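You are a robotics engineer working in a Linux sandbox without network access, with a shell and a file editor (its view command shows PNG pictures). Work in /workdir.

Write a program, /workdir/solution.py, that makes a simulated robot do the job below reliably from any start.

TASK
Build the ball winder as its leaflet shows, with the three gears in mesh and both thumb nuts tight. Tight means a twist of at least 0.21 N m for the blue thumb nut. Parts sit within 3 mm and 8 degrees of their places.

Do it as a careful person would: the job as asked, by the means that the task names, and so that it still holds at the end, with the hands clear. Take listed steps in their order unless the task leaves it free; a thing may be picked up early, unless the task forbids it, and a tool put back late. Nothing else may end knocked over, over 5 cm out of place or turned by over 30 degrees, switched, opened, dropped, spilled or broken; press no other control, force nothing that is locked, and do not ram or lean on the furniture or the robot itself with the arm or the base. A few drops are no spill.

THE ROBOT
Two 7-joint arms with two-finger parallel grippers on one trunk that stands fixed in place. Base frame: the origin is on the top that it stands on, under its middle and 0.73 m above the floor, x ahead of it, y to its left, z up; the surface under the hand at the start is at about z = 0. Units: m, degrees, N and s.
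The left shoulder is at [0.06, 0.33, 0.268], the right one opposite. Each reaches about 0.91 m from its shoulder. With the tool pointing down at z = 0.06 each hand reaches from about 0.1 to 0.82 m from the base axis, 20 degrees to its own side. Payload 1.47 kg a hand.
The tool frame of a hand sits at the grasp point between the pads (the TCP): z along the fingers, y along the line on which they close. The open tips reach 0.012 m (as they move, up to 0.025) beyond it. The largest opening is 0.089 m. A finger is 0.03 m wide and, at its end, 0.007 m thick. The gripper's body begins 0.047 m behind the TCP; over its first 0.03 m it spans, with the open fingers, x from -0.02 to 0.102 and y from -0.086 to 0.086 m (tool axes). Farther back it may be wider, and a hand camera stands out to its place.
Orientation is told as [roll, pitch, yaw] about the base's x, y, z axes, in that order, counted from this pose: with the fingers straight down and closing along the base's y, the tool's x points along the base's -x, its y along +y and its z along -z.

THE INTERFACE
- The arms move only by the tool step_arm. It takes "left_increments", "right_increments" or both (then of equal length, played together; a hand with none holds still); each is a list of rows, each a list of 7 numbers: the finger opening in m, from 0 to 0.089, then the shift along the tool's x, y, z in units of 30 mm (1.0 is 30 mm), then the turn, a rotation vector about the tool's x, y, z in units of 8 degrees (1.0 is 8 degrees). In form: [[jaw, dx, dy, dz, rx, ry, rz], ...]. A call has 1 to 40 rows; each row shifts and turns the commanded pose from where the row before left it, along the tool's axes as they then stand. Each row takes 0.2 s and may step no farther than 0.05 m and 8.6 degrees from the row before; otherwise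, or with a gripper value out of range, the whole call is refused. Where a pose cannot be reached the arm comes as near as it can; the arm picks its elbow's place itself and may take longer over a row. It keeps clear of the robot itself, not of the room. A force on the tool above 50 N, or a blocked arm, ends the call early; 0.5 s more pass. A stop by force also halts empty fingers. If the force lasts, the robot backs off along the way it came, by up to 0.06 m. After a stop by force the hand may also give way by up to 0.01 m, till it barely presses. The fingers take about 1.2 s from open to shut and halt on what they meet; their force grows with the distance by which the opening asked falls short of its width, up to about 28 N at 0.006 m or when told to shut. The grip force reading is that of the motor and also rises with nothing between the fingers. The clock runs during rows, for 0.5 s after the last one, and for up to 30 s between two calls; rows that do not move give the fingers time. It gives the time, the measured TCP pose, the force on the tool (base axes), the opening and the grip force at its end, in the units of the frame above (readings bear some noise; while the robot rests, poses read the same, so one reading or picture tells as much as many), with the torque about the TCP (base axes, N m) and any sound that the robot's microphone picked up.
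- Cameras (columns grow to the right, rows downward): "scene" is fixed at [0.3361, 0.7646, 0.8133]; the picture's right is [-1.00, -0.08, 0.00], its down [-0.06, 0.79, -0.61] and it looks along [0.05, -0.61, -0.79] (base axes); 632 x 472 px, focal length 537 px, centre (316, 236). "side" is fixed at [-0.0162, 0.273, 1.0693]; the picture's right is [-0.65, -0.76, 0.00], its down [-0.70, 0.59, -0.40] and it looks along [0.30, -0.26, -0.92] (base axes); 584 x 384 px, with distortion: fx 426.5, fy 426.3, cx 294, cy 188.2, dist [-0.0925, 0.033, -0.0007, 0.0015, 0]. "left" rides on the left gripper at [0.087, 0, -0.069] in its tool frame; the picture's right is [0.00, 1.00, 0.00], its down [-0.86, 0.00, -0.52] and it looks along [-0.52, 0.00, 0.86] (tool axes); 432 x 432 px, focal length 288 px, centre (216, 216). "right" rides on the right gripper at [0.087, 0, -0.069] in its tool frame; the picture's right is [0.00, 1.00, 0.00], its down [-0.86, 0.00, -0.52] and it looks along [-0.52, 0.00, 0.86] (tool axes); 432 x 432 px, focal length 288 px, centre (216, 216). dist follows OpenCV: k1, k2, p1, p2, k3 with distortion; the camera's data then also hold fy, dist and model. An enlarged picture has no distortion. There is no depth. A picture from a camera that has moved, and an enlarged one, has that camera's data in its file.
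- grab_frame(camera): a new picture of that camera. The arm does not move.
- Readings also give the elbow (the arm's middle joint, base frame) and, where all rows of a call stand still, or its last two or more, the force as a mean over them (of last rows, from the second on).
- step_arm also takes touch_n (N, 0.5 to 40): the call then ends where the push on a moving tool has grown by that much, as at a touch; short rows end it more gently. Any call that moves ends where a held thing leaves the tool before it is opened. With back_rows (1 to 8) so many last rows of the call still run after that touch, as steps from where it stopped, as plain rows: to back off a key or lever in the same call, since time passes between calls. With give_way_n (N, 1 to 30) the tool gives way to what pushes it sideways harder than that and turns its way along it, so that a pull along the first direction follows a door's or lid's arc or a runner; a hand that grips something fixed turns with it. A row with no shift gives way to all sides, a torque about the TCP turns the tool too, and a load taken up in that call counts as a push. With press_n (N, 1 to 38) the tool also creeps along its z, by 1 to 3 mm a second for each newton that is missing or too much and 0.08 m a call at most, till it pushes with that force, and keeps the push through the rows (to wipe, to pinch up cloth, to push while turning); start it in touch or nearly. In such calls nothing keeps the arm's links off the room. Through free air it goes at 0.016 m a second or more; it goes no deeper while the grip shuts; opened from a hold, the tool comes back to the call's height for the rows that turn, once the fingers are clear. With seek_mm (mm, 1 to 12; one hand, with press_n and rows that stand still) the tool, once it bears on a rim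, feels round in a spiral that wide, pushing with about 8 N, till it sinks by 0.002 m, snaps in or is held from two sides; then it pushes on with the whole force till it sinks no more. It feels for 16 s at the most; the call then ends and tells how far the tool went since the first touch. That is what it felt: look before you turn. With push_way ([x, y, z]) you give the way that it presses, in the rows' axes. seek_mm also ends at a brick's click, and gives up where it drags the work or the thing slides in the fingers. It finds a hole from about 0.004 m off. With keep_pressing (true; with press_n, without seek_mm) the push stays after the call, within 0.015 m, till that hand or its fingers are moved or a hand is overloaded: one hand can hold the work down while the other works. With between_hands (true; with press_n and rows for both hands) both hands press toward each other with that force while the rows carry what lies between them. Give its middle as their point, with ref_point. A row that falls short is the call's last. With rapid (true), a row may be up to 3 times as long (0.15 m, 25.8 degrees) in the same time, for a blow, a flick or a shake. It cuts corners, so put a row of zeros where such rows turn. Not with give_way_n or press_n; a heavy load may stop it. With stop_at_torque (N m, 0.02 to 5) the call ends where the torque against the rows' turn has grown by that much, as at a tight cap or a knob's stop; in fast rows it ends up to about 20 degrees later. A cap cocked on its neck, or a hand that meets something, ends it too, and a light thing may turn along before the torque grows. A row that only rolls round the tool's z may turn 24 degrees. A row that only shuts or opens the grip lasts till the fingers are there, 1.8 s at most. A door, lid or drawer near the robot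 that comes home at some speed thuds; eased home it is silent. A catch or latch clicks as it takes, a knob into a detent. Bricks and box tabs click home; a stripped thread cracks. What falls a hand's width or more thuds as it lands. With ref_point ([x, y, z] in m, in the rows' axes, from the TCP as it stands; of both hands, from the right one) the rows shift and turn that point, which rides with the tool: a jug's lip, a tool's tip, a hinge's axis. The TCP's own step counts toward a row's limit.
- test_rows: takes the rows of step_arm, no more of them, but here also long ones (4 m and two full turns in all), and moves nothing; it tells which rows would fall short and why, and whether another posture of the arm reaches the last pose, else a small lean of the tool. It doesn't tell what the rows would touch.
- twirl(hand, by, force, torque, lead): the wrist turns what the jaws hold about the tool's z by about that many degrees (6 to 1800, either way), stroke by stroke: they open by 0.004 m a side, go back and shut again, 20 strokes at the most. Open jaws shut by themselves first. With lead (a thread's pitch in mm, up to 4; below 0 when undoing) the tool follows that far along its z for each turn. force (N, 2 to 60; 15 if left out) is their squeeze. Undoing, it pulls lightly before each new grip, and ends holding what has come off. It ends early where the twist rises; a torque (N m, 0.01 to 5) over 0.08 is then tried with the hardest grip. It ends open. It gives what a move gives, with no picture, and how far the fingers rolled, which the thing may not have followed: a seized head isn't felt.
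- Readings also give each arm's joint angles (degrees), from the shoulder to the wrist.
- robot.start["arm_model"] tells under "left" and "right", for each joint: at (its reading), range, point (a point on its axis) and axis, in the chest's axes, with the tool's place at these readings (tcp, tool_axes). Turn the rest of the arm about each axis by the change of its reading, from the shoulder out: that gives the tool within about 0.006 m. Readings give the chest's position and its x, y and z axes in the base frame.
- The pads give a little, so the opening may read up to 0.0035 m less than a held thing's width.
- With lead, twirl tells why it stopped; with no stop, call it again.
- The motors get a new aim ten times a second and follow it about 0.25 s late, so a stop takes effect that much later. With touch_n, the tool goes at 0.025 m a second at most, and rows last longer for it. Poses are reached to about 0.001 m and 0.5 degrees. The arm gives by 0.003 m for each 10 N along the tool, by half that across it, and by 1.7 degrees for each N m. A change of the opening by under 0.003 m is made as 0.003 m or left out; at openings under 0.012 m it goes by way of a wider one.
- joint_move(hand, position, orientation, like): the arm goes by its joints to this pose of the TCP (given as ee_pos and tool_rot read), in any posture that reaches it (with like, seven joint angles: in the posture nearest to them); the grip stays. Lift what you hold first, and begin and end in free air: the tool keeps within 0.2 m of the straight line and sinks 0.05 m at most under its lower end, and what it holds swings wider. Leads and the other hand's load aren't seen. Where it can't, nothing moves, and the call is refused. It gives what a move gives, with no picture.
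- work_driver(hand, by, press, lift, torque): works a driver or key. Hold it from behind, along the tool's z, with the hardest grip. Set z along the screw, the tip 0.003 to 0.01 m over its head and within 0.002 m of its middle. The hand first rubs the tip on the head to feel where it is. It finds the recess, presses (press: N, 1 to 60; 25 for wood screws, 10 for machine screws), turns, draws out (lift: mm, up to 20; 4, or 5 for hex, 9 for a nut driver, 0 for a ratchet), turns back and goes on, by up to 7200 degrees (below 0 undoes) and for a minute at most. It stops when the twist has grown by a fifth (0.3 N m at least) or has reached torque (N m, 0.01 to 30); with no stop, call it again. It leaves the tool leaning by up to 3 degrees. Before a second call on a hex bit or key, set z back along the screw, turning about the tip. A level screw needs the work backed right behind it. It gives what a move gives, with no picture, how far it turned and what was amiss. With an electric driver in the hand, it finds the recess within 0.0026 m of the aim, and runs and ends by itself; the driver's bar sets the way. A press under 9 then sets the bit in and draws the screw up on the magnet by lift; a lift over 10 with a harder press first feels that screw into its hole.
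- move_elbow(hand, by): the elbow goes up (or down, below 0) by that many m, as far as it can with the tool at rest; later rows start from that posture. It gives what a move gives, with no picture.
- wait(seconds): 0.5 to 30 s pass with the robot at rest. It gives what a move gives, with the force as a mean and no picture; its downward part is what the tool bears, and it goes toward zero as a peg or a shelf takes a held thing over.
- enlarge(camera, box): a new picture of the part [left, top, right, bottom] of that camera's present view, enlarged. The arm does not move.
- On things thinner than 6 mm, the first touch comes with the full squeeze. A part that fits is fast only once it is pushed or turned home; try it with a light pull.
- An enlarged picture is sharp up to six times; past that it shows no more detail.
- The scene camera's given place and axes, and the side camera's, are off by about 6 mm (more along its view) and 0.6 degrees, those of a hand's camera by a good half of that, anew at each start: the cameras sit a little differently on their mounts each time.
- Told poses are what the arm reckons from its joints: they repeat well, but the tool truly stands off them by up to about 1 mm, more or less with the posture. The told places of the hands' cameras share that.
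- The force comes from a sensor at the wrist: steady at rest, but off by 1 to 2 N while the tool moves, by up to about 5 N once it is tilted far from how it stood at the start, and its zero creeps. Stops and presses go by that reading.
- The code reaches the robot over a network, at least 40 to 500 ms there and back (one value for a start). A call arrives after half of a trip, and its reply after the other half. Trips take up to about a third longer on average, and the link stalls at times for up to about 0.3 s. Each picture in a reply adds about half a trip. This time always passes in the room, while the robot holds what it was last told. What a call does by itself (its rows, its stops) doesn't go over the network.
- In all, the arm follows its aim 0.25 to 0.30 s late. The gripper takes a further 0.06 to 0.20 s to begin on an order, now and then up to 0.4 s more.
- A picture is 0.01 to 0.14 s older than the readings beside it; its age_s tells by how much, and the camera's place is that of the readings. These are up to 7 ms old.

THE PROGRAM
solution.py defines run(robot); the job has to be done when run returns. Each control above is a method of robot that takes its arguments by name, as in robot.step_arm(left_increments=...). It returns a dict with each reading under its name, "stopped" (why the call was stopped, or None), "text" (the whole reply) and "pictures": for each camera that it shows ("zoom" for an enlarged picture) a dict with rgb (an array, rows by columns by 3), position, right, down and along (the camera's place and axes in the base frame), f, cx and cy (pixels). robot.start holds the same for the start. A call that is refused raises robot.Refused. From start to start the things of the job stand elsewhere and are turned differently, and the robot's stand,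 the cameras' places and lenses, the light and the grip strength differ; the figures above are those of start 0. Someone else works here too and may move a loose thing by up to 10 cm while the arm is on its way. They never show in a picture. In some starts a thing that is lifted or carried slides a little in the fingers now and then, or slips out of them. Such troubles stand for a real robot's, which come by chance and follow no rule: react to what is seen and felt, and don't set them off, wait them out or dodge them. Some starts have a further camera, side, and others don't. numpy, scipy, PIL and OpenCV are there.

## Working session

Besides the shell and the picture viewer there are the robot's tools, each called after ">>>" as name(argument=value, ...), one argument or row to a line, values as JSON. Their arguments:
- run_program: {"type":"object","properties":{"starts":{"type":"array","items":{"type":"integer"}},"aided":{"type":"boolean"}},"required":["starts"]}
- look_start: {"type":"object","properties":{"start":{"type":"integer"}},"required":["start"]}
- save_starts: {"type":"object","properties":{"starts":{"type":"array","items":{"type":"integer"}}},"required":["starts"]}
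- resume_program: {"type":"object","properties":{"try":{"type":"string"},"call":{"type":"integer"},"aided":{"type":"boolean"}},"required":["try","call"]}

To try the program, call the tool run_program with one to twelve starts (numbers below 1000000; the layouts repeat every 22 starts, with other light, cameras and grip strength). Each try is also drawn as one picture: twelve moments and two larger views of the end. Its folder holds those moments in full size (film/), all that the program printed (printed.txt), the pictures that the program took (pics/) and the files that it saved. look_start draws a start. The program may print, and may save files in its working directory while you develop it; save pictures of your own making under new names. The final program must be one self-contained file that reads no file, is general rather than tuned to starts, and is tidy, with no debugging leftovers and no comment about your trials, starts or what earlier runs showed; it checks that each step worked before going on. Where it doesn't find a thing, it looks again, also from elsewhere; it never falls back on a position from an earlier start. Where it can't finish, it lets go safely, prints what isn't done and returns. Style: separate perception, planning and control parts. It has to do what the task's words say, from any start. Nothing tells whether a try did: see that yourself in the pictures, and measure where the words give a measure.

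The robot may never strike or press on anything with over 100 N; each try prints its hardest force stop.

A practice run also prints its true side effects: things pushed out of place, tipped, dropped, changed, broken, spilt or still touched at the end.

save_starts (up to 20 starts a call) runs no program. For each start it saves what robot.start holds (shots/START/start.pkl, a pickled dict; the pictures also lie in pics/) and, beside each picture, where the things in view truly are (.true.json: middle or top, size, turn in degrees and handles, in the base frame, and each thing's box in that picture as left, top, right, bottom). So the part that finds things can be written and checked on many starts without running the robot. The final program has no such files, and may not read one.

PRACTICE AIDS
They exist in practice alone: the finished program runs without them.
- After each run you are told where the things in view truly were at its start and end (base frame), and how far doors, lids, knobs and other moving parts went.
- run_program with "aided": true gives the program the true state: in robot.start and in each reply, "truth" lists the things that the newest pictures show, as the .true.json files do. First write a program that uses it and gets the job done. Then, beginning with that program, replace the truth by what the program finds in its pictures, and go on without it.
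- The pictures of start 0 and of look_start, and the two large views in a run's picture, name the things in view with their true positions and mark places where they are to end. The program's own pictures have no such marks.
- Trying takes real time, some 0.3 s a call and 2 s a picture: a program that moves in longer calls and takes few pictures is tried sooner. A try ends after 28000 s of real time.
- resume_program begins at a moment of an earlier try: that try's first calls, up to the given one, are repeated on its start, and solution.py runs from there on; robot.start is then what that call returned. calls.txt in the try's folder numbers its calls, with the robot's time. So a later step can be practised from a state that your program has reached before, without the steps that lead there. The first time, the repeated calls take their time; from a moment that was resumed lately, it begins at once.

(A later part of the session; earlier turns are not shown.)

```bash
cd /workdir/dev; cat src/24_fit.py src/30_find.py src/32_bench.py
```

```text
def twisted(twist):
    """The pose that a shift, twist[:3], and a rotation vector, twist[3:], lead to."""
    return make_pose(twist[:3], rotation(twist[3:]))


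WOBBLE = 0.3 * MM           # how far the tool stands off its told pose, posture by posture
MOUNT_SPREAD = np.array([3 * MM, 3 * MM, 6 * MM, 0.006, 0.006, 0.006])


def spread(sideways, upward, tilt, spin):
    """How far a pose may be off, along and about its own axes, in mm and degrees."""
    return np.concatenate([np.array([sideways, sideways, upward]) * MM, np.radians([tilt, tilt, spin])])


class Fit:
    """Brings a shape's edges onto the edges in some views, by least squares.

    The doubt holds along and about the axes of a frame, by default at the
    shape's middle.  Riders are further (shape, pose) pairs that move with it.
    Besides the pose the fit finds each view's wobble and, when calibrating, a
    correction to the mount of the camera that took the views.
    """

    def __init__(self, shape, pose, views, doubt, screens=(), frame=None, riders=(),
                 wobble=WOBBLE, calibrating=False):
        self.pieces, self.views = [(shape, pose), *riders], views
        self.frame = pose @ make_pose(shape.middle) if frame is None else frame
        self.screens = [[screens_before(view, *piece, [*screens, *self.pieces[:i], *self.pieces[i + 1:]], doubt[0])
                         for i, piece in enumerate(self.pieces)] for view in views]
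        mount = MOUNT_SPREAD if calibrating else np.zeros(6)
        self.prior = np.maximum(np.concatenate([doubt, mount, np.full(3 * len(views), wobble)]), 1e-7) ** -2.0
        self.values = np.zeros(len(self.prior))
        self.support = self.seen = 0.0

    @property
    def motion(self):
        return self.frame @ twisted(self.values[:6]) @ inverse(self.frame)

    @property
    def pose(self):
        return self.motion @ self.pieces[0][1]

    @property
    def mount_change(self):
        return twisted(self.values[6:12])

    def motion_in(self, number):
        """How the shape seems to have moved, as seen in one of the views."""
        camera = self.views[number].pose
        wobbled = shifted(self.motion, self.values[12 + 3 * number:15 + 3 * number])
        return camera @ inverse(self.mount_change) @ inverse(camera) @ wobbled

    def refine(self, *reaches_mm, colour=None, body=None):
        """One step for each reach, the distance within which edges are looked for.

        With a colour, only the outline counts; with a body, only that piece of the shape.
        """
        for reach in reaches_mm:
            normal, pull = np.diag(self.prior), -self.prior * self.values
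            matched = self.seen = 0.0
            for number, (view, screens) in enumerate(zip(self.views, self.screens)):
                for (shape, pose), before in zip(self.pieces, screens):
                    edges = expected_edges(view, body or shape, self.motion_in(number) @ pose, before)
                    if len(edges.points) >= 5:
                        scale = view.scale(edges.points.mean(0))
                        pixels = max(2.0, reach * MM * scale)
                        offsets, confidence = find_edges(view, edges, pixels, colour)
                        rows, weights = self._rows(number, edges), edge_weights(edges, offsets, confidence, pixels)
                        normal += rows.T @ (rows * weights[:, None])
                        pull += rows.T @ (weights * offsets)
                        share = edges.weights / scale * np.where(edges.outline, 1, 0.3)
                        matched += share @ (confidence * np.exp(-0.5 * (offsets / (0.6 + 0.15 * MM * scale)) ** 2))
                        self.seen += share.sum()
            self.values = self.values + np.linalg.solve(normal, pull)
            self.support = matched / max(self.seen, 1e-9)
            self.errors = np.sqrt(np.diag(np.linalg.inv(normal)))  #DBG
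        return self

    def _rows(self, number, edges):
        """How each edge sample moves in a view as each of the values changes."""
        view = self.views[number]
        slopes, own, camera = edge_gradients(view, edges), self.frame[:3, :3], view.pose[:3, :3]
        pivot = self.frame[:3, 3] + own @ self.values[:3]
        rows = np.zeros((len(slopes), len(self.values)))
        rows[:, :12] = np.hstack([slopes @ own, np.cross(edges.points - pivot, slopes) @ own,
                                  -slopes @ camera, -np.cross(edges.points - view.eye, slopes) @ camera])
        rows[:, 12 + 3 * number:15 + 3 * number] = slopes
        return rows


GOOD_SCORE, FAIR_SCORE = 0.45, 0.3


@dataclass
class Sighting:
    """A pose that explains some pictures, and how well it does, from 0 to 1."""
    pose: np.ndarray
    score: float
    support: float = 0.0        # the share of its edges that the pictures show


def resting_turns(kind, tilt):
    """Orientations in which the part may lie with its axis tilted this much."""
    headings = (0,) if tilt in (0, 180) else range(0, 360, 18 if tilt > 30 else 45)
    if kind.teeth:
        spins = np.linspace(0, 360 / kind.teeth, 6 if tilt == 0 else 3 if tilt < 30 else 1, endpoint=False)
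    else:
        spins = np.arange(0, max(kind.period, 1), 15 if tilt < 30 else 90)
    return [turn(EZ, h) @ turn(EY, tilt) @ turn(EZ, spin - h * (tilt < 30))
            for h in headings for spin in spins]


class SilhouetteSearch:
    """Slides a part's silhouette over the patches of its colour round a place in several views."""
    CELL = 1.2 * MM

    def __init__(self, kind, place, radius, views, screens):
        self.shape, self.body, self.place = kind.shape, kind.body, place
        self.half = int(1.4 * kind.body.reach / self.CELL)
        self.slack = int((1.3 * radius + 0.02 + 0.6 * kind.body.reach) / self.CELL)
        steps = np.arange(-radius, radius + MM, 1.5 * MM)
        self.grid = np.array(list(itertools.product(place[0] + steps, place[1] + steps,
                                                    np.array(kind.perches) * MM)))
        self.base = views[0].optics.base
        self.patches = [self._patch(view, kind.colour, screens) for view in views]

    def _patch(self, view, colour, screens):
        zoom = 1 / (view.scale(self.place) * self.CELL)
        evidence = (view.likeness(colour) - 0.5) * ~(view.hidden | view.mask(screens))
        evidence = cv2.GaussianBlur(evidence, (0, 0), 0.4 / zoom)
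        side = 2 * (self.half + self.slack) + 1
        corner = side // 2 - zoom * view.project(self.place)
        return view, zoom, cv2.warpAffine(evidence, np.column_stack([zoom * np.eye(2), corner]), (side, side))

    def best_pose(self, matrix):
        """The best resting pose with this orientation, and its evidence."""
        corners = (self.body.corners - self.body.middle) @ matrix.T
        feet = (self.shape.corners - self.body.middle) @ matrix.T
        feet = feet[feet[:, 2] < feet[:, 2].min() + BOARD_LEVEL]
        feet = feet[::len(feet) // 60 + 1]
        heights = (ground_level(self.base, self.grid[:, None] + feet) - feet[:, 2]).max(1)
        middles = self.grid + heights[:, None] * EZ
        reference = np.append(self.place[:2], np.median(heights))
        total = np.zeros(len(middles))
        for view, zoom, patch in self.patches:
            pixels = (view.project(reference + corners) - view.project(reference)) * zoom + self.half
            stamp = np.zeros((2 * self.half + 1,) * 2, np.uint8)
            for solid in np.split(pixels, np.cumsum([len(s) for s in self.body.solids[:-1]])):
                paint_hull(stamp, solid)
            sums = cv2.matchTemplate(patch, stamp.astype(np.float32), cv2.TM_CCORR)
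            at = (view.project(middles) - view.project(self.place)) * zoom + self.slack
            at = np.clip(at.round().astype(int), 0, 2 * self.slack)
            total += sums[at[:, 1], at[:, 0]]
        best = total.argmax()
        return make_pose(middles[best] - matrix @ self.body.middle, matrix), total[best]


def edge_support(shape, pose, views, screens):
    return Fit(shape, pose, views, spread(1, 1, 1, 1), screens).refine(0.5).support


def colour_share(kind, pose, views, screens):
    """How much of the part's silhouette has its colour, and how much of a band around it."""
    inside, around = [], []
    for view in views:
        free, likeness = ~(view.hidden | view.mask(screens)), view.likeness(kind.colour)
        body = view.mask([(kind.body, pose)])
        near, far = (view.mask([(kind.shape, pose)], grow) for grow in (1.5 * MM, 5 * MM))
        inside.append(likeness[body & free])
        around.append(likeness[far & ~near & free])
    return tuple(float(np.concatenate(shares + [[0]]).mean()) for shares in (inside, around))


def settle(kind, pose, views, screens, doubt, reach=3.0):
    """Fit a part to the views from a guess that is good to about reach mm, and rate the result."""
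    doubt = doubt if kind.period else np.append(doubt[:5], 1e-6)
    coarse, fine = ([r for r in reaches if r <= reach] for reaches in ((5, 4, 3, 2.5, 2), (1.5, 1, 1, 0.7, 0.5)))
    fit = Fit(kind.shape, pose, views, doubt, screens)
    fit.refine(*coarse, colour=kind.colour, body=kind.body).refine(*fine)
    lying = abs(pose[2, 2]) < 0.5
    for slide in (0, 5, -5, 10, -10)[:5 if lying else 1] if coarse else ():
        if fit.support < 0.55:
            guess = pose @ make_pose(slide * MM * EZ)
            plain = Fit(kind.shape, guess, views, doubt, screens).refine(*coarse, *fine)
            fit = max(fit, plain, key=lambda f: f.support)
    inside, around = colour_share(kind, fit.pose, views, screens)
    return Sighting(fit.pose, float(np.sqrt(fit.support) * max(inside - around, 0)), fit.support)


def turned_to_marker(kind, pose, views, screens):
    pitch = 360 / kind.teeth
    poses = [spun(pose, pitch * k) for k in range(round(kind.period / pitch))]
    return max(poses, key=lambda p: edge_support(kind.marker, p, views, screens))


def views_of(place, views, most=4):
    """The views that show a place best, none of them hidden there."""
    def off_centre(view):
        return distance(view.project(place), view.size / 2)

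    def shows(view):
        pixel = view.project(place)
        return view.inside(pixel, 4) and not view.hidden[int(pixel[1]), int(pixel[0])]

    return sorted(filter(shows, views), key=off_centre)[:most]


def locate(kind, place, radius, views, screens=(), sure=0.62):
    """The best explanation of the views by a part that rests, any way up, round a place."""
    search = SilhouetteSearch(kind, place, radius, views, screens)
    guesses = []
    for tilt in kind.rests:
        ranked = sorted((search.best_pose(m) for m in resting_turns(kind, tilt)), key=lambda g: -g[1])
        lead = ranked[0][0]
        axis = 0 if kind.period == 360 and not kind.teeth else 2
        rivals = [g for g in ranked if angle_between(g[0][:3, axis], lead[:3, axis]) > 70]
        guesses.append(ranked[:1] + rivals[:1])
    most = max(family[0][1] for family in guesses)
    best = Sighting(guesses[0][0][0], 0.0)
    for tilt, family in zip(kind.rests, guesses):
        doubt = spread(4, 0.5, 0.7, 10) if tilt in (0, 180) else spread(4, 4, 8, 10)
        for pose, evidence in family:
            if evidence > max(0.6 * most - 10, 0):
                found = settle(kind, pose, views, screens, doubt)
                found.score *= 0.75 if found.pose[2, 2] < -0.5 else 1
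                best = max(best, found, key=lambda sighting: sighting.score)
        if best.score > sure:
            break
    if kind.marker and best.score > 0:
        best.pose = turned_to_marker(kind, best.pose, views, screens)
        best = settle(kind, best.pose, views, screens, spread(1, 1, 2, 2), 0.7)
    return best


class GroundMap:
    """What the views say about each spot of a level plane over the bench."""

    def __init__(self, frame, xs, ys, cell):
        self.cell = cell
        x, y = np.meshgrid(np.arange(*xs, cell), np.arange(*ys, cell), indexing="ij")
        self.points = apply(frame, np.stack([x, y, np.zeros_like(x)], -1))

    def spot(self, index, z):
        return np.append(self.points[index][:2], z)

    def likeness(self, material, z, views, screens=()):
        """The mean likeness at height z; less where few views see a spot."""
        total, count = np.zeros((2, *self.points.shape[:2]), np.float32)
        for view in views:
            pixels = view.project(self.points * [1, 1, 0] + z * EZ)
            free = (~(view.hidden | view.mask(screens, 2 * MM))).astype(np.float32)
            seen = sample(free, pixels) * view.inside(pixels)
            total += seen * sample(view.likeness(material), pixels)
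            count += seen
        return total / (count + 0.5)

    def likely_places(self, kind, views, screens):
        """Places where the colour and size of a patch suit the part, the likeliest first."""
        z = MAT_LEVEL + min(kind.body.middle[2], 25 * MM)
        likeness = self.likeness(kind.colour, z, views, screens)
        size = max(kind.body.high[0], 8 * MM) / self.cell
        peaks = cv2.GaussianBlur(likeness, (0, 0), 0.55 * size) - cv2.GaussianBlur(likeness, (0, 0), 1.8 * size)
        while peaks.max() > 0.08:
            index = np.unravel_index(peaks.argmax(), peaks.shape)
            yield self.spot(index, z)
            cv2.circle(peaks, (int(index[1]), int(index[0])), int(size + 6 * MM / self.cell), 0, -1)


def find_base(view):
    """The pose of the board-sized gap in the mat, or None."""
    ground = GroundMap(np.eye(4), (0.0, 0.8), (-0.6, 0.6), 4 * MM)
    seen = sample((~view.hidden).astype(np.float32), view.project(ground.points)) * view.inside(view.project(ground.points))
    evidence = (0.5 - 1.5 * ground.likeness("mat", BOARD_LEVEL, [view])) * seen
    spots = np.moveaxis(np.indices((101, 101)) - 50, 0, -1) * ground.cell
    guesses = []
    for yaw in range(-90, 90, 4):
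        outside = beyond(BOARD_AREA, make_pose(matrix=turn(EZ, yaw)), np.dstack([spots, 0 * spots[..., 0]]))
        stamp = (outside < 0) - 2.0 * ((outside > 10 * MM) & (outside < 35 * MM))
        sums = cv2.filter2D(evidence.astype(np.float32), -1, stamp / np.abs(stamp).sum(), borderType=cv2.BORDER_CONSTANT)
        index = np.unravel_index(sums.argmax(), sums.shape)
        guesses.append((sums[index], yaw, ground.spot(index, BOARD_LEVEL)))
    _, yaw, middle = max(guesses, key=lambda guess: guess[0])
    fit = Fit(BASE_SHAPE, make_pose(middle, turn(EZ, yaw)), [view], spread(10, 8, 0.1, 5))
    if fit.refine(12, 10, 8, 6, 4, colour="mat").refine(3, 2, 1).support < 0.4:
        return None

    def hole_brightness(pose):
        holes = np.array([(*hole, 0) for hole in (*POST_HOLES, GUIDE_HOLE)]) * MM
        return sample(view.smoothed(1.5), view.project(apply(pose, holes))[None])[..., 0].sum()

    pose = min(fit.pose, spun(fit.pose, 180), key=hole_brightness)
    return make_pose([*pose[:2, 3], BOARD_LEVEL], turn(EZ, heading(pose[:3, 0])))


def calibrate(optics, views):
    """Fit the base and the camera's mount together.  Returns whether that worked."""
    random = np.random.default_rng(0)
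    for attempt in range(8):
        fit = Fit(BASE_SHAPE, optics.base, views, spread(20, 3, 0.1, 5), calibrating=True)
        fit.values[6:9] = random.normal(0, 2 * MM, 3) * (attempt > 0)
        fit.refine(20, 16, 12, 10, 8, 6, 4, 3, colour="mat").refine(2, 2, 1.5, 1, 1, 0.7, 0.5, 0.5)
        if fit.support > 0.65:
            optics.mount_error, optics.base = optics.mount_error @ fit.mount_change, fit.pose
            optics.balance_on_mat([view.renewed() for view in views])
            return True
    return False


@dataclass(eq=False)
class Part:
    kind: Kind
    pose: np.ndarray
    state: str = "loose"        # or "held", "fitted"

    @property
    def middle(self):
        return apply(self.pose, self.kind.shape.middle)

    @property
    def tilt(self):
        return angle_between(self.pose[:3, 2], EZ)

    @property
    def blocks(self):
        return [block.at(self.pose, 2 * MM * (self.state == "loose")) for block in self.kind.blocks]

    @property
    def piece(self):
        return self.kind.shape, self.pose


class Bench:
    """What is known of the base and of the parts around it."""

    def __init__(self):
        self.base = None
        self.parts = []
        self.perches = []       # what parts stood on before they were taken

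    def of_kind(self, kind, state=None):
        return [part for part in self.parts if part.kind is kind and state in (None, part.state)]

    def others(self, without):
        return [part for part in self.parts if part not in without and part.state != "held"]

    def screens(self, *without):
        return ([(BASE_SHAPE, self.base), (LEAFLET_SHAPE, self.base)]
                + [part.piece for part in self.others(without)])

    def blocks(self, *without):
        if self.base is None:
            return [slab((-1000, 1000), (-1000, 1000), (-200, 200))]
        return ([block.at(self.base) for block in ROOM_BLOCKS + BASE_BLOCKS] + self.perches
                + [block for part in self.others(without) for block in part.blocks])

    def missing(self):
        return [kind for kind in KINDS if len(self.of_kind(kind)) < kind.count]

    def likely_places(self, kind, views, screens):
        return GroundMap(self.base, *PARTS_AREA, 3 * MM).likely_places(kind, views, screens)

    def take_stock(self, views):
        """Find in the views those parts that are not yet known."""
        for kind in self.missing():
            wanted = kind.count - len(self.of_kind(kind))
            sightings = []
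            for place in itertools.islice(self.likely_places(kind, views, self.screens()), wanted + 4):
                screens = self.screens() + [(kind.shape, s.pose) for s in sightings if s.score > FAIR_SCORE]
                near = views_of(place, views)
                if len(near) >= 2:
                    sightings.append(locate(kind, place, 8 * MM + 0.4 * kind.body.reach, near, screens))
                if sum(s.score > GOOD_SCORE for s in sightings) == wanted:
                    break
            for sighting in sorted(sightings, key=lambda s: -s.score)[:wanted]:
                LOG.append((kind, sighting, ' '.join('%.2f' % s.score for s in sightings if s.score > 0.1)))  #DBG
                if sighting.score > FAIR_SCORE:
                    self.parts.append(Part(kind, sighting.pose))
```

```bash
cd /workdir/dev; cat src/50_arm.py src/52_clear.py src/54_route.py
```

```text
# =============================================================================
# PLANNING
# =============================================================================

TOOL_DOWN = np.diag([-1.0, 1.0, -1.0])


def tool_down(yaw=0.0, pitch=0.0):
    return turn(EZ, yaw) @ turn(EY, pitch) @ TOOL_DOWN


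def turns_about(axis, radians):
    """A stack of rotation matrices about the y (1) or z (2) axis."""
    i, j = (axis + 1) % 3, (axis + 2) % 3
    out = np.zeros(np.shape(radians) + (3, 3))
    out[..., axis, axis] = 1
    out[..., i, i] = out[..., j, j] = np.cos(radians)
    out[..., j, i] = np.sin(radians)
    out[..., i, j] = -out[..., j, i]
    return out


class Arm:
    """Kinematics of one arm.  Stretched upright, its joints turn about z and y by turns."""

    def __init__(self, model, chest):
        self.limits = np.array(model["range"], float)
        undo, points, axes = np.eye(4), [], []
        for point, axis, angle in zip(np.array(model["point"]), model["axis"], model["at"]):
            points.append(apply(undo, point) + chest)
            axes.append(undo[:3, :3] @ axis)
            undo = undo @ turned(np.eye(4), turn(axis, -angle), point)
        self.signs = np.sign(np.sum(axes, axis=1))
        self.shoulder, elbow, wrist = points[1], points[3], points[5]
        self.upper, self.fore = elbow - self.shoulder, wrist - elbow
        self.hand = apply(undo, model["tcp"]) + chest - wrist
        self.upright_tool = turn(EZ, 180)

    def links(self, joints):
        """Rotations of the seven links, and the elbow, wrist and TCP, for many postures."""
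        angles = np.radians(np.atleast_2d(joints) * self.signs)
        frames = [turns_about(2, angles[:, 0])]
        for i in range(1, 7):
            frames.append(frames[-1] @ turns_about(1 if i % 2 else 2, angles[:, i]))
        elbow = self.shoulder + frames[2] @ self.upper
        wrist = elbow + frames[3] @ self.fore
        return frames, elbow, wrist, wrist + frames[5] @ self.hand

    def tools(self, joints):
        frames, _, _, tcp = self.links(joints)
        poses = np.tile(np.eye(4), (len(tcp), 1, 1))
        poses[:, :3, :3], poses[:, :3, 3] = frames[6] @ self.upright_tool, tcp
        return poses

    def postures(self, tool, step=3.0):
        """Joint angles that put the tool at a pose, sampled along the last joint's range."""
        last = np.radians(np.arange(-171, 171.1, step))
        sixth = tool[:3, :3] @ self.upright_tool @ turns_about(2, -last)
        span = tool[:3, 3] - sixth @ self.hand - self.shoulder
        upper, fore = self.upper[[2, 0]] @ [1, 1j], self.fore[[2, 0]] @ [1, 1j]
        length = np.linalg.norm(span, axis=1)
        cosine = (length ** 2 - abs(upper) ** 2 - abs(fore) ** 2) / (2 * abs(upper) * abs(fore))
        bend = np.arccos(np.clip(cosine, -1, 1)) + np.angle(upper / fore)
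        chord = upper * np.exp(-1j * bend) + fore
        local = np.einsum("nji,nj->ni", sixth, span)
        sine = local[:, 1] / np.where(abs(chord.imag) < 1e-9, 1e-9, chord.imag)
        usable = (abs(cosine) < 1) & (abs(sine) < 1)
        last, sixth, bend, chord, local, sine = (
            np.concatenate([v[usable]] * 2) for v in (last, sixth, bend, chord, local, sine))
        roll = -np.arcsin(sine)
        roll[len(roll) // 2:] = np.pi - roll[len(roll) // 2:]
        nod = np.arctan2(chord.imag * np.cos(roll), chord.real) - np.arctan2(local[:, 0], local[:, 2])
        third = sixth @ turns_about(1, -nod) @ turns_about(2, -roll) @ turns_about(1, -bend)
        lift = np.arccos(np.clip(third[:, 2, 2], -1, 1))
        first = np.arctan2(third[:, 1, 2], third[:, 0, 2])
        twist = np.arctan2(third[:, 2, 1], -third[:, 2, 0])
        rest = [bend, roll, nod, last]
        joints = np.degrees(np.vstack([np.column_stack([first, lift, twist] + rest),
                                       np.column_stack([first + np.pi, -lift, twist + np.pi] + rest)]))
        centres = self.limits.mean(1)
        joints = wrap(joints * self.signs - centres) + centres
        return joints[self.slack(joints) > 2]

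    def slack(self, joints):
        """Degrees left to the nearest joint limit."""
        return np.minimum(joints - self.limits[:, 0], self.limits[:, 1] - joints).min(-1)

    def balls(self, joints):
        """Centres of the balls in LINK_BALLS, for many postures."""
        frames, elbow, wrist, tcp = self.links(joints)
        origins = [self.shoulder] * 3 + [elbow, wrist, wrist, tcp]
        frames[6] = frames[6] @ self.upright_tool
        mirror = np.array([1, self.signs[0], 1])
        return np.stack([origins[link] + frames[link] @ (centre * mirror)
                         for link, centre in zip(BALL_LINKS, BALL_CENTRES)], 1)


# Balls that enclose the right arm's links (the left is its mirror image):
# link, centre in the link's axes and radius, in mm.
LINK_BALLS = np.array([
    (0, 0, 0, 0, 54), (1, 0, 70, 0, 54), (1, 0, 70, 55, 54), (1, 0, 70, 115, 56),
    (1, 0, 5, 120, 52), (2, 0, 0, 180, 50), (2, 25, 0, 240, 52), (2, 52, 0, 293, 52),
    (3, 0, -70, 0, 52), (3, -40, -68, 40, 52), (3, -77, -65, 85, 52), (3, -77, 0, 90, 48),
    (3, -77, 0, 145, 46), (4, 0, 0, -150, 44), (4, 0, -45, -100, 40), (4, 0, -65, -50, 38),
    (4, 0, -58, 0, 44), (5, 0, 0, 0, 48), (5, -76, 0, -20, 48), (5, -76, 0, 40, 45),
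    (6, 0, 0, -175, 46), (6, 0, 18, -122, 44), (6, 0, -18, -122, 44), (6, 0, 28, -72, 38),
    (6, 0, -28, -72, 38), (6, 92, 0, -81, 23), (6, -42, 0, -100, 26), (6, 0, 30, -8, 32),
    (6, 0, -30, -8, 32)], float)
BALL_LINKS = LINK_BALLS[:, 0].astype(int)
BALL_CENTRES, BALL_RADII = LINK_BALLS[:, 1:4] * MM, LINK_BALLS[:, 4] * MM
BALL_PAIRS = np.array([(i, j) for i, j in itertools.combinations(range(len(LINK_BALLS)), 2)
                       if BALL_LINKS[j] - BALL_LINKS[i] >= 3
                       or (BALL_LINKS[i], BALL_LINKS[j]) == (4, 6) and LINK_BALLS[j, 3] > -150]).T


def tip_reach(opening):
    """How far the fingertips reach beyond the TCP; they swing forward as they close."""
    sideways = 0.0355 - (0.0887 - opening) / 2
    return 0.012 + np.sqrt(0.055 ** 2 - sideways ** 2) - 0.042


def finger_solids(opening):
    """Pad, pad holder and linkage of both fingers, in the tool frame."""
    y, z = opening / 2 / MM, tip_reach(opening) / MM
    linkage = [(y + 3, z - 42), (y + 16, z - 42), (y + 52, z - 66), (y + 44, z - 84), (y + 8, -52)]
    finger = [box((-16, 16), (y, y + 6.5), (z - 40, z)),
              box((-10, 10), (y + 6.5, y + 13.5), (z - 48, z - 8)),
              np.array([(x, *corner) for corner in linkage for x in (-14, 14)]) * MM]
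    return finger + [solid * [1, -1, 1] for solid in finger]


HAND_BODY = [
    np.vstack([box((-25, 25), (-52, 52), (-48, -47)), box((-38, 38), (-50, 50), (-153, -152))]),
    lathe((-200, 42), (-153, 42), count=12),
    box((-12, 12), (-53, 53), (-178, -153)),
    box((-57, -30), (-18, 18), (-121, -79)),
    np.array([(x, y, z) for y in (-14, 14)
              for x, z in ((74, -75), (96, -62), (110, -85), (88, -99))]) * MM,
    np.array([(x, y, z) for y in (-6, 6)
              for x, z in ((34, -128), (34, -114), (80, -84), (86, -97))]) * MM]


def surface_points(solids, spacing):
    """Points that cover the faces of convex solids about this densely, corners included."""
    points = []
    for solid in solids:
        for a, b, c in solid[ConvexHull(solid).simplices]:
            n = int(max(distance(a, b), distance(a, c), distance(b, c)) / (0.6 * spacing)) + 1
            i, j = np.nonzero(np.add.outer(np.arange(n + 1), np.arange(n + 1)) <= n)
            points.append(a + np.outer(i / n, b - a) + np.outer(j / n, c - a))
    corners = [solid for solid in solids if len(solid) <= 16]
    return np.vstack([thinned(np.vstack(points), spacing)] + corners)


def thinned(points, spacing):
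    return points[np.unique(np.round(points / spacing).astype(int), axis=0, return_index=True)[1]]


class Cloud:
    """Points on something that moves with the tool: fine for close work, coarse for travel."""
    COARSE = 16 * MM

    def __init__(self, fine):
        self.fine, self.coarse = fine, thinned(fine, self.COARSE)


@functools.cache
def body_points():
    return surface_points(HAND_BODY, 6 * MM)


@functools.cache
def hand_cloud(opening_mm):
    return Cloud(np.vstack([surface_points(finger_solids(opening_mm * MM), 3 * MM), body_points()]))


@functools.cache
def finger_shape(opening_mm):
    palm = box((-27, 27), (-52, 52), (-60, -45))
    return Shape(finger_solids(opening_mm * MM) + [palm], spacing=20 * MM)


@functools.cache
def ball_shape(radius_mm):
    angles = np.radians([-75, -45, -15, 15, 45, 75])
    profile = zip(1.04 * radius_mm * np.sin(angles), 1.08 * radius_mm * np.cos(angles))
    return Shape([lathe(*profile, count=10)], spacing=50 * MM)


class Obstacles:
    """Boxes, cylinders and balls, for signed distances."""

    def __init__(self, blocks):
        self.blocks = list(blocks)
        to_local = np.array([inverse(b.pose) for b in self.blocks], np.float32)
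        self.axes, self.offsets = to_local[:, :3, :3], to_local[:, :3, 3]
        self.halves = np.array([b.half for b in self.blocks], np.float32)
        self.round = np.array([b.round for b in self.blocks])
        self.padding = np.array([b.padding for b in self.blocks], np.float32)

    def distances(self, points, which=slice(None)):
        """Distance from each point (rows) to each block (columns)."""
        axes, is_round = self.axes[which], self.round[which]
        local = points.astype(np.float32) @ axes.reshape(-1, 3).T + self.offsets[which].ravel()
        x, y, z = (np.abs(local[:, i::3]) for i in range(3))
        half = self.halves[which]
        x = np.where(is_round, np.sqrt(x * x + y * y), x) - half[:, 0]
        y = np.where(is_round, -1, y - half[:, 1])
        z = z - half[:, 2]
        outside = np.sqrt(np.maximum(x, 0) ** 2 + np.maximum(y, 0) ** 2 + np.maximum(z, 0) ** 2)
        return outside + np.minimum(np.maximum(np.maximum(x, y), z), 0) - self.padding[which]

    def clearance(self, cloud, poses, enough=20 * MM):
        """The least gap between the blocks and a cloud at any of the poses, up to enough."""
        poses = np.reshape(poses, (-1, 4, 4))
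        centre = cloud.coarse.mean(0)
        size = np.linalg.norm(cloud.coarse - centre, axis=1).max()
        slack = enough + 1.5 * Cloud.COARSE
        near = self.distances(poses[:, :3, :3] @ centre + poses[:, :3, 3]) < size + slack
        least = enough
        for pose, candidates in zip(poses, near):
            which = np.flatnonzero(candidates)
            if len(which):
                which = which[self.distances(apply(pose, cloud.coarse), which).min(0) < slack]
            if len(which):
                least = min(least, self.distances(apply(pose, cloud.fine), which).min())
            if least < 0:
                break
        return float(least)


class Space:
    """Where one arm may go, with the other arm standing as it does."""
    TRAVEL_GAP = 14 * MM
    LINK_GAP = 12 * MM

    def __init__(self, arm, blocks, other_arm, other_joints):
        self.arm = arm
        others = [Block(make_pose(centre), (0, 0, 0), False, radius) for centre, radius
                  in zip(other_arm.balls(other_joints)[0], BALL_RADII + 8 * MM)]
        columns = [drum(r, 0, top, *a.shoulder[:2] / MM)
                   for a in (arm, other_arm) for r, top in ((66, 14), (52, 270))]
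        self.obstacles = Obstacles(list(blocks) + others + columns[2:] + columns[:2])

    def link_gaps(self, joints):
        """The least gap of the arm's links to anything, for many postures."""
        balls = self.arm.balls(joints)
        links = BALL_LINKS < 6
        gaps = self.obstacles.distances(balls[:, links].reshape(-1, 3))
        gaps = gaps.reshape(len(balls), links.sum(), -1) - BALL_RADII[links, None]
        gaps[:, BALL_LINKS[links] < 2, -2:] = 1
        i, j = BALL_PAIRS
        own = np.linalg.norm(balls[:, i] - balls[:, j], axis=2) - BALL_RADII[i] - BALL_RADII[j]
        return np.minimum(gaps.min((1, 2)), own.min(1) + 8 * MM)

    def postures(self, tool, near=None, step=2.0):
        """Clear postures for a tool pose with their costs, the most comfortable first."""
        joints = self.arm.postures(tool, step)
        if len(joints) == 0:
            return joints, np.zeros(0)
        gaps = self.link_gaps(joints)
        joints, gaps = joints[gaps > self.LINK_GAP], gaps[gaps > self.LINK_GAP]
        elbows = self.arm.links(joints)[1]
        cost = (np.maximum(0, 1 - self.arm.slack(joints) / 22) ** 2 * 3
                + np.maximum(0, 1 - gaps / (50 * MM)) ** 2 * 3
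                + np.maximum(0, 1 - np.abs(joints[:, 5]) / 25) ** 2
                + np.maximum(0, 1 - joints[:, 3] / 50) ** 2 * 3
                + np.maximum(0, 0.5 - elbows[:, 2]) * 2
                + (joints[:, 2] / 150) ** 2 + (joints[:, 4] / 150) ** 2)
        if near is not None:
            cost = cost + np.linalg.norm(joints - near, axis=1) / 150
        order = np.argsort(cost)
        return joints[order], cost[order]

    def follow(self, joints, tools):
        """Postures that carry on smoothly from these joints through the poses, or None."""
        path = [joints]
        for tool in tools:
            options = self.arm.postures(tool, step=1.0)
            if len(options) == 0:
                return None
            change = np.linalg.norm(options - path[-1], axis=1)
            if change.min() > 60:
                return None
            path.append(options[change.argmin()])
        path = np.array(path)
        if self.link_gaps(path).min() < self.LINK_GAP or self.arm.slack(path).min() < 4:
            return None
        return path

    def sight_gap(self, joints, eye, target, size):
        """By how much the view of a thing of this radius misses everything else."""
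        shares = np.linspace(0.1, 1 - size / distance(eye, target), 16)
        points = eye + shares[:, None] * (target - eye)
        links = BALL_LINKS < 5
        own = np.linalg.norm(points[:, None] - self.arm.balls(joints)[0, links], axis=2) - BALL_RADII[links]
        gaps = np.minimum(self.obstacles.distances(points).min(1), own.min(1))
        return float((gaps - size * shares).min())

    def passable(self, start, end, cloud, gap, link_gap):
        count = int(np.abs(end - start).max() / 2.5) + 2
        joints = start + np.linspace(0, 1, count)[:, None] * (end - start)
        return (self.link_gaps(joints).min() >= link_gap
                and self.obstacles.clearance(cloud, self.arm.tools(joints), gap) >= gap)

    def route(self, start, end, cloud, tries=400):
        """Postures to pass through, joint by joint in straight lines, or None."""
        ends = np.array([start, end])
        gap = min(self.TRAVEL_GAP, 0.8 * self.obstacles.clearance(cloud, self.arm.tools(ends)))
        link_gap = min(self.LINK_GAP, self.link_gaps(ends).min() - 2 * MM)
        if gap < 0:
            return None

        def passable(a, b):
            return self.passable(a, b, cloud, gap, link_gap)

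        if passable(start, end):
            return [end]
        for rise in (0.04, 0.08, 0.13, 0.2):
            raised = [self.follow(q, [shifted(self.arm.tools(q)[0], rise * k * EZ) for k in (0.5, 1)])
                      for q in ends]
            if raised[0] is not None and raised[1] is not None:
                path = [start, raised[0][-1], raised[1][-1], end]
                if all(passable(a, b) for a, b in zip(path, path[1:])):
                    return self._shortened(path, passable)
        path = self._grow_trees(start, end, passable, tries)
        return path and self._shortened(path, passable)

    def _grow_trees(self, start, end, passable, tries):
        random = np.random.default_rng(0)
        trees = [[(start, None)], [(end, None)]]

        def extend(tree, goal, reach):
            node = min(tree, key=lambda n: distance(n[0], goal))
            step = goal - node[0]
            joints = node[0] + step * min(1, reach / max(np.linalg.norm(step), 1e-9))
            if passable(node[0], joints):
                tree.append((joints, node))
                return tree[-1]
            return None

        def branch(node):
            return [] if node is None else [node[0]] + branch(node[1])

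        for attempt in range(tries):
            blend = start + random.random() * (end - start)
            goal = blend + random.normal(0, 20 + attempt / 8, 7)
            goal = np.clip(goal, self.arm.limits[:, 0] + 5, self.arm.limits[:, 1] - 5)
            side = attempt % 2
            grown = extend(trees[side], goal, 45)
            met = grown and extend(trees[1 - side], grown[0], 1e6)
            if met:
                path = branch(grown)[::-1] + branch(met)[1:]
                return path[::-1] if side else path
        return None

    @staticmethod
    def _shortened(path, passable):
        short, i = [], 0
        while i < len(path) - 1:
            i = next((j for j in range(len(path) - 1, i + 1, -1) if passable(path[i], path[j])), i + 1)
            short.append(path[i])
        return short
```

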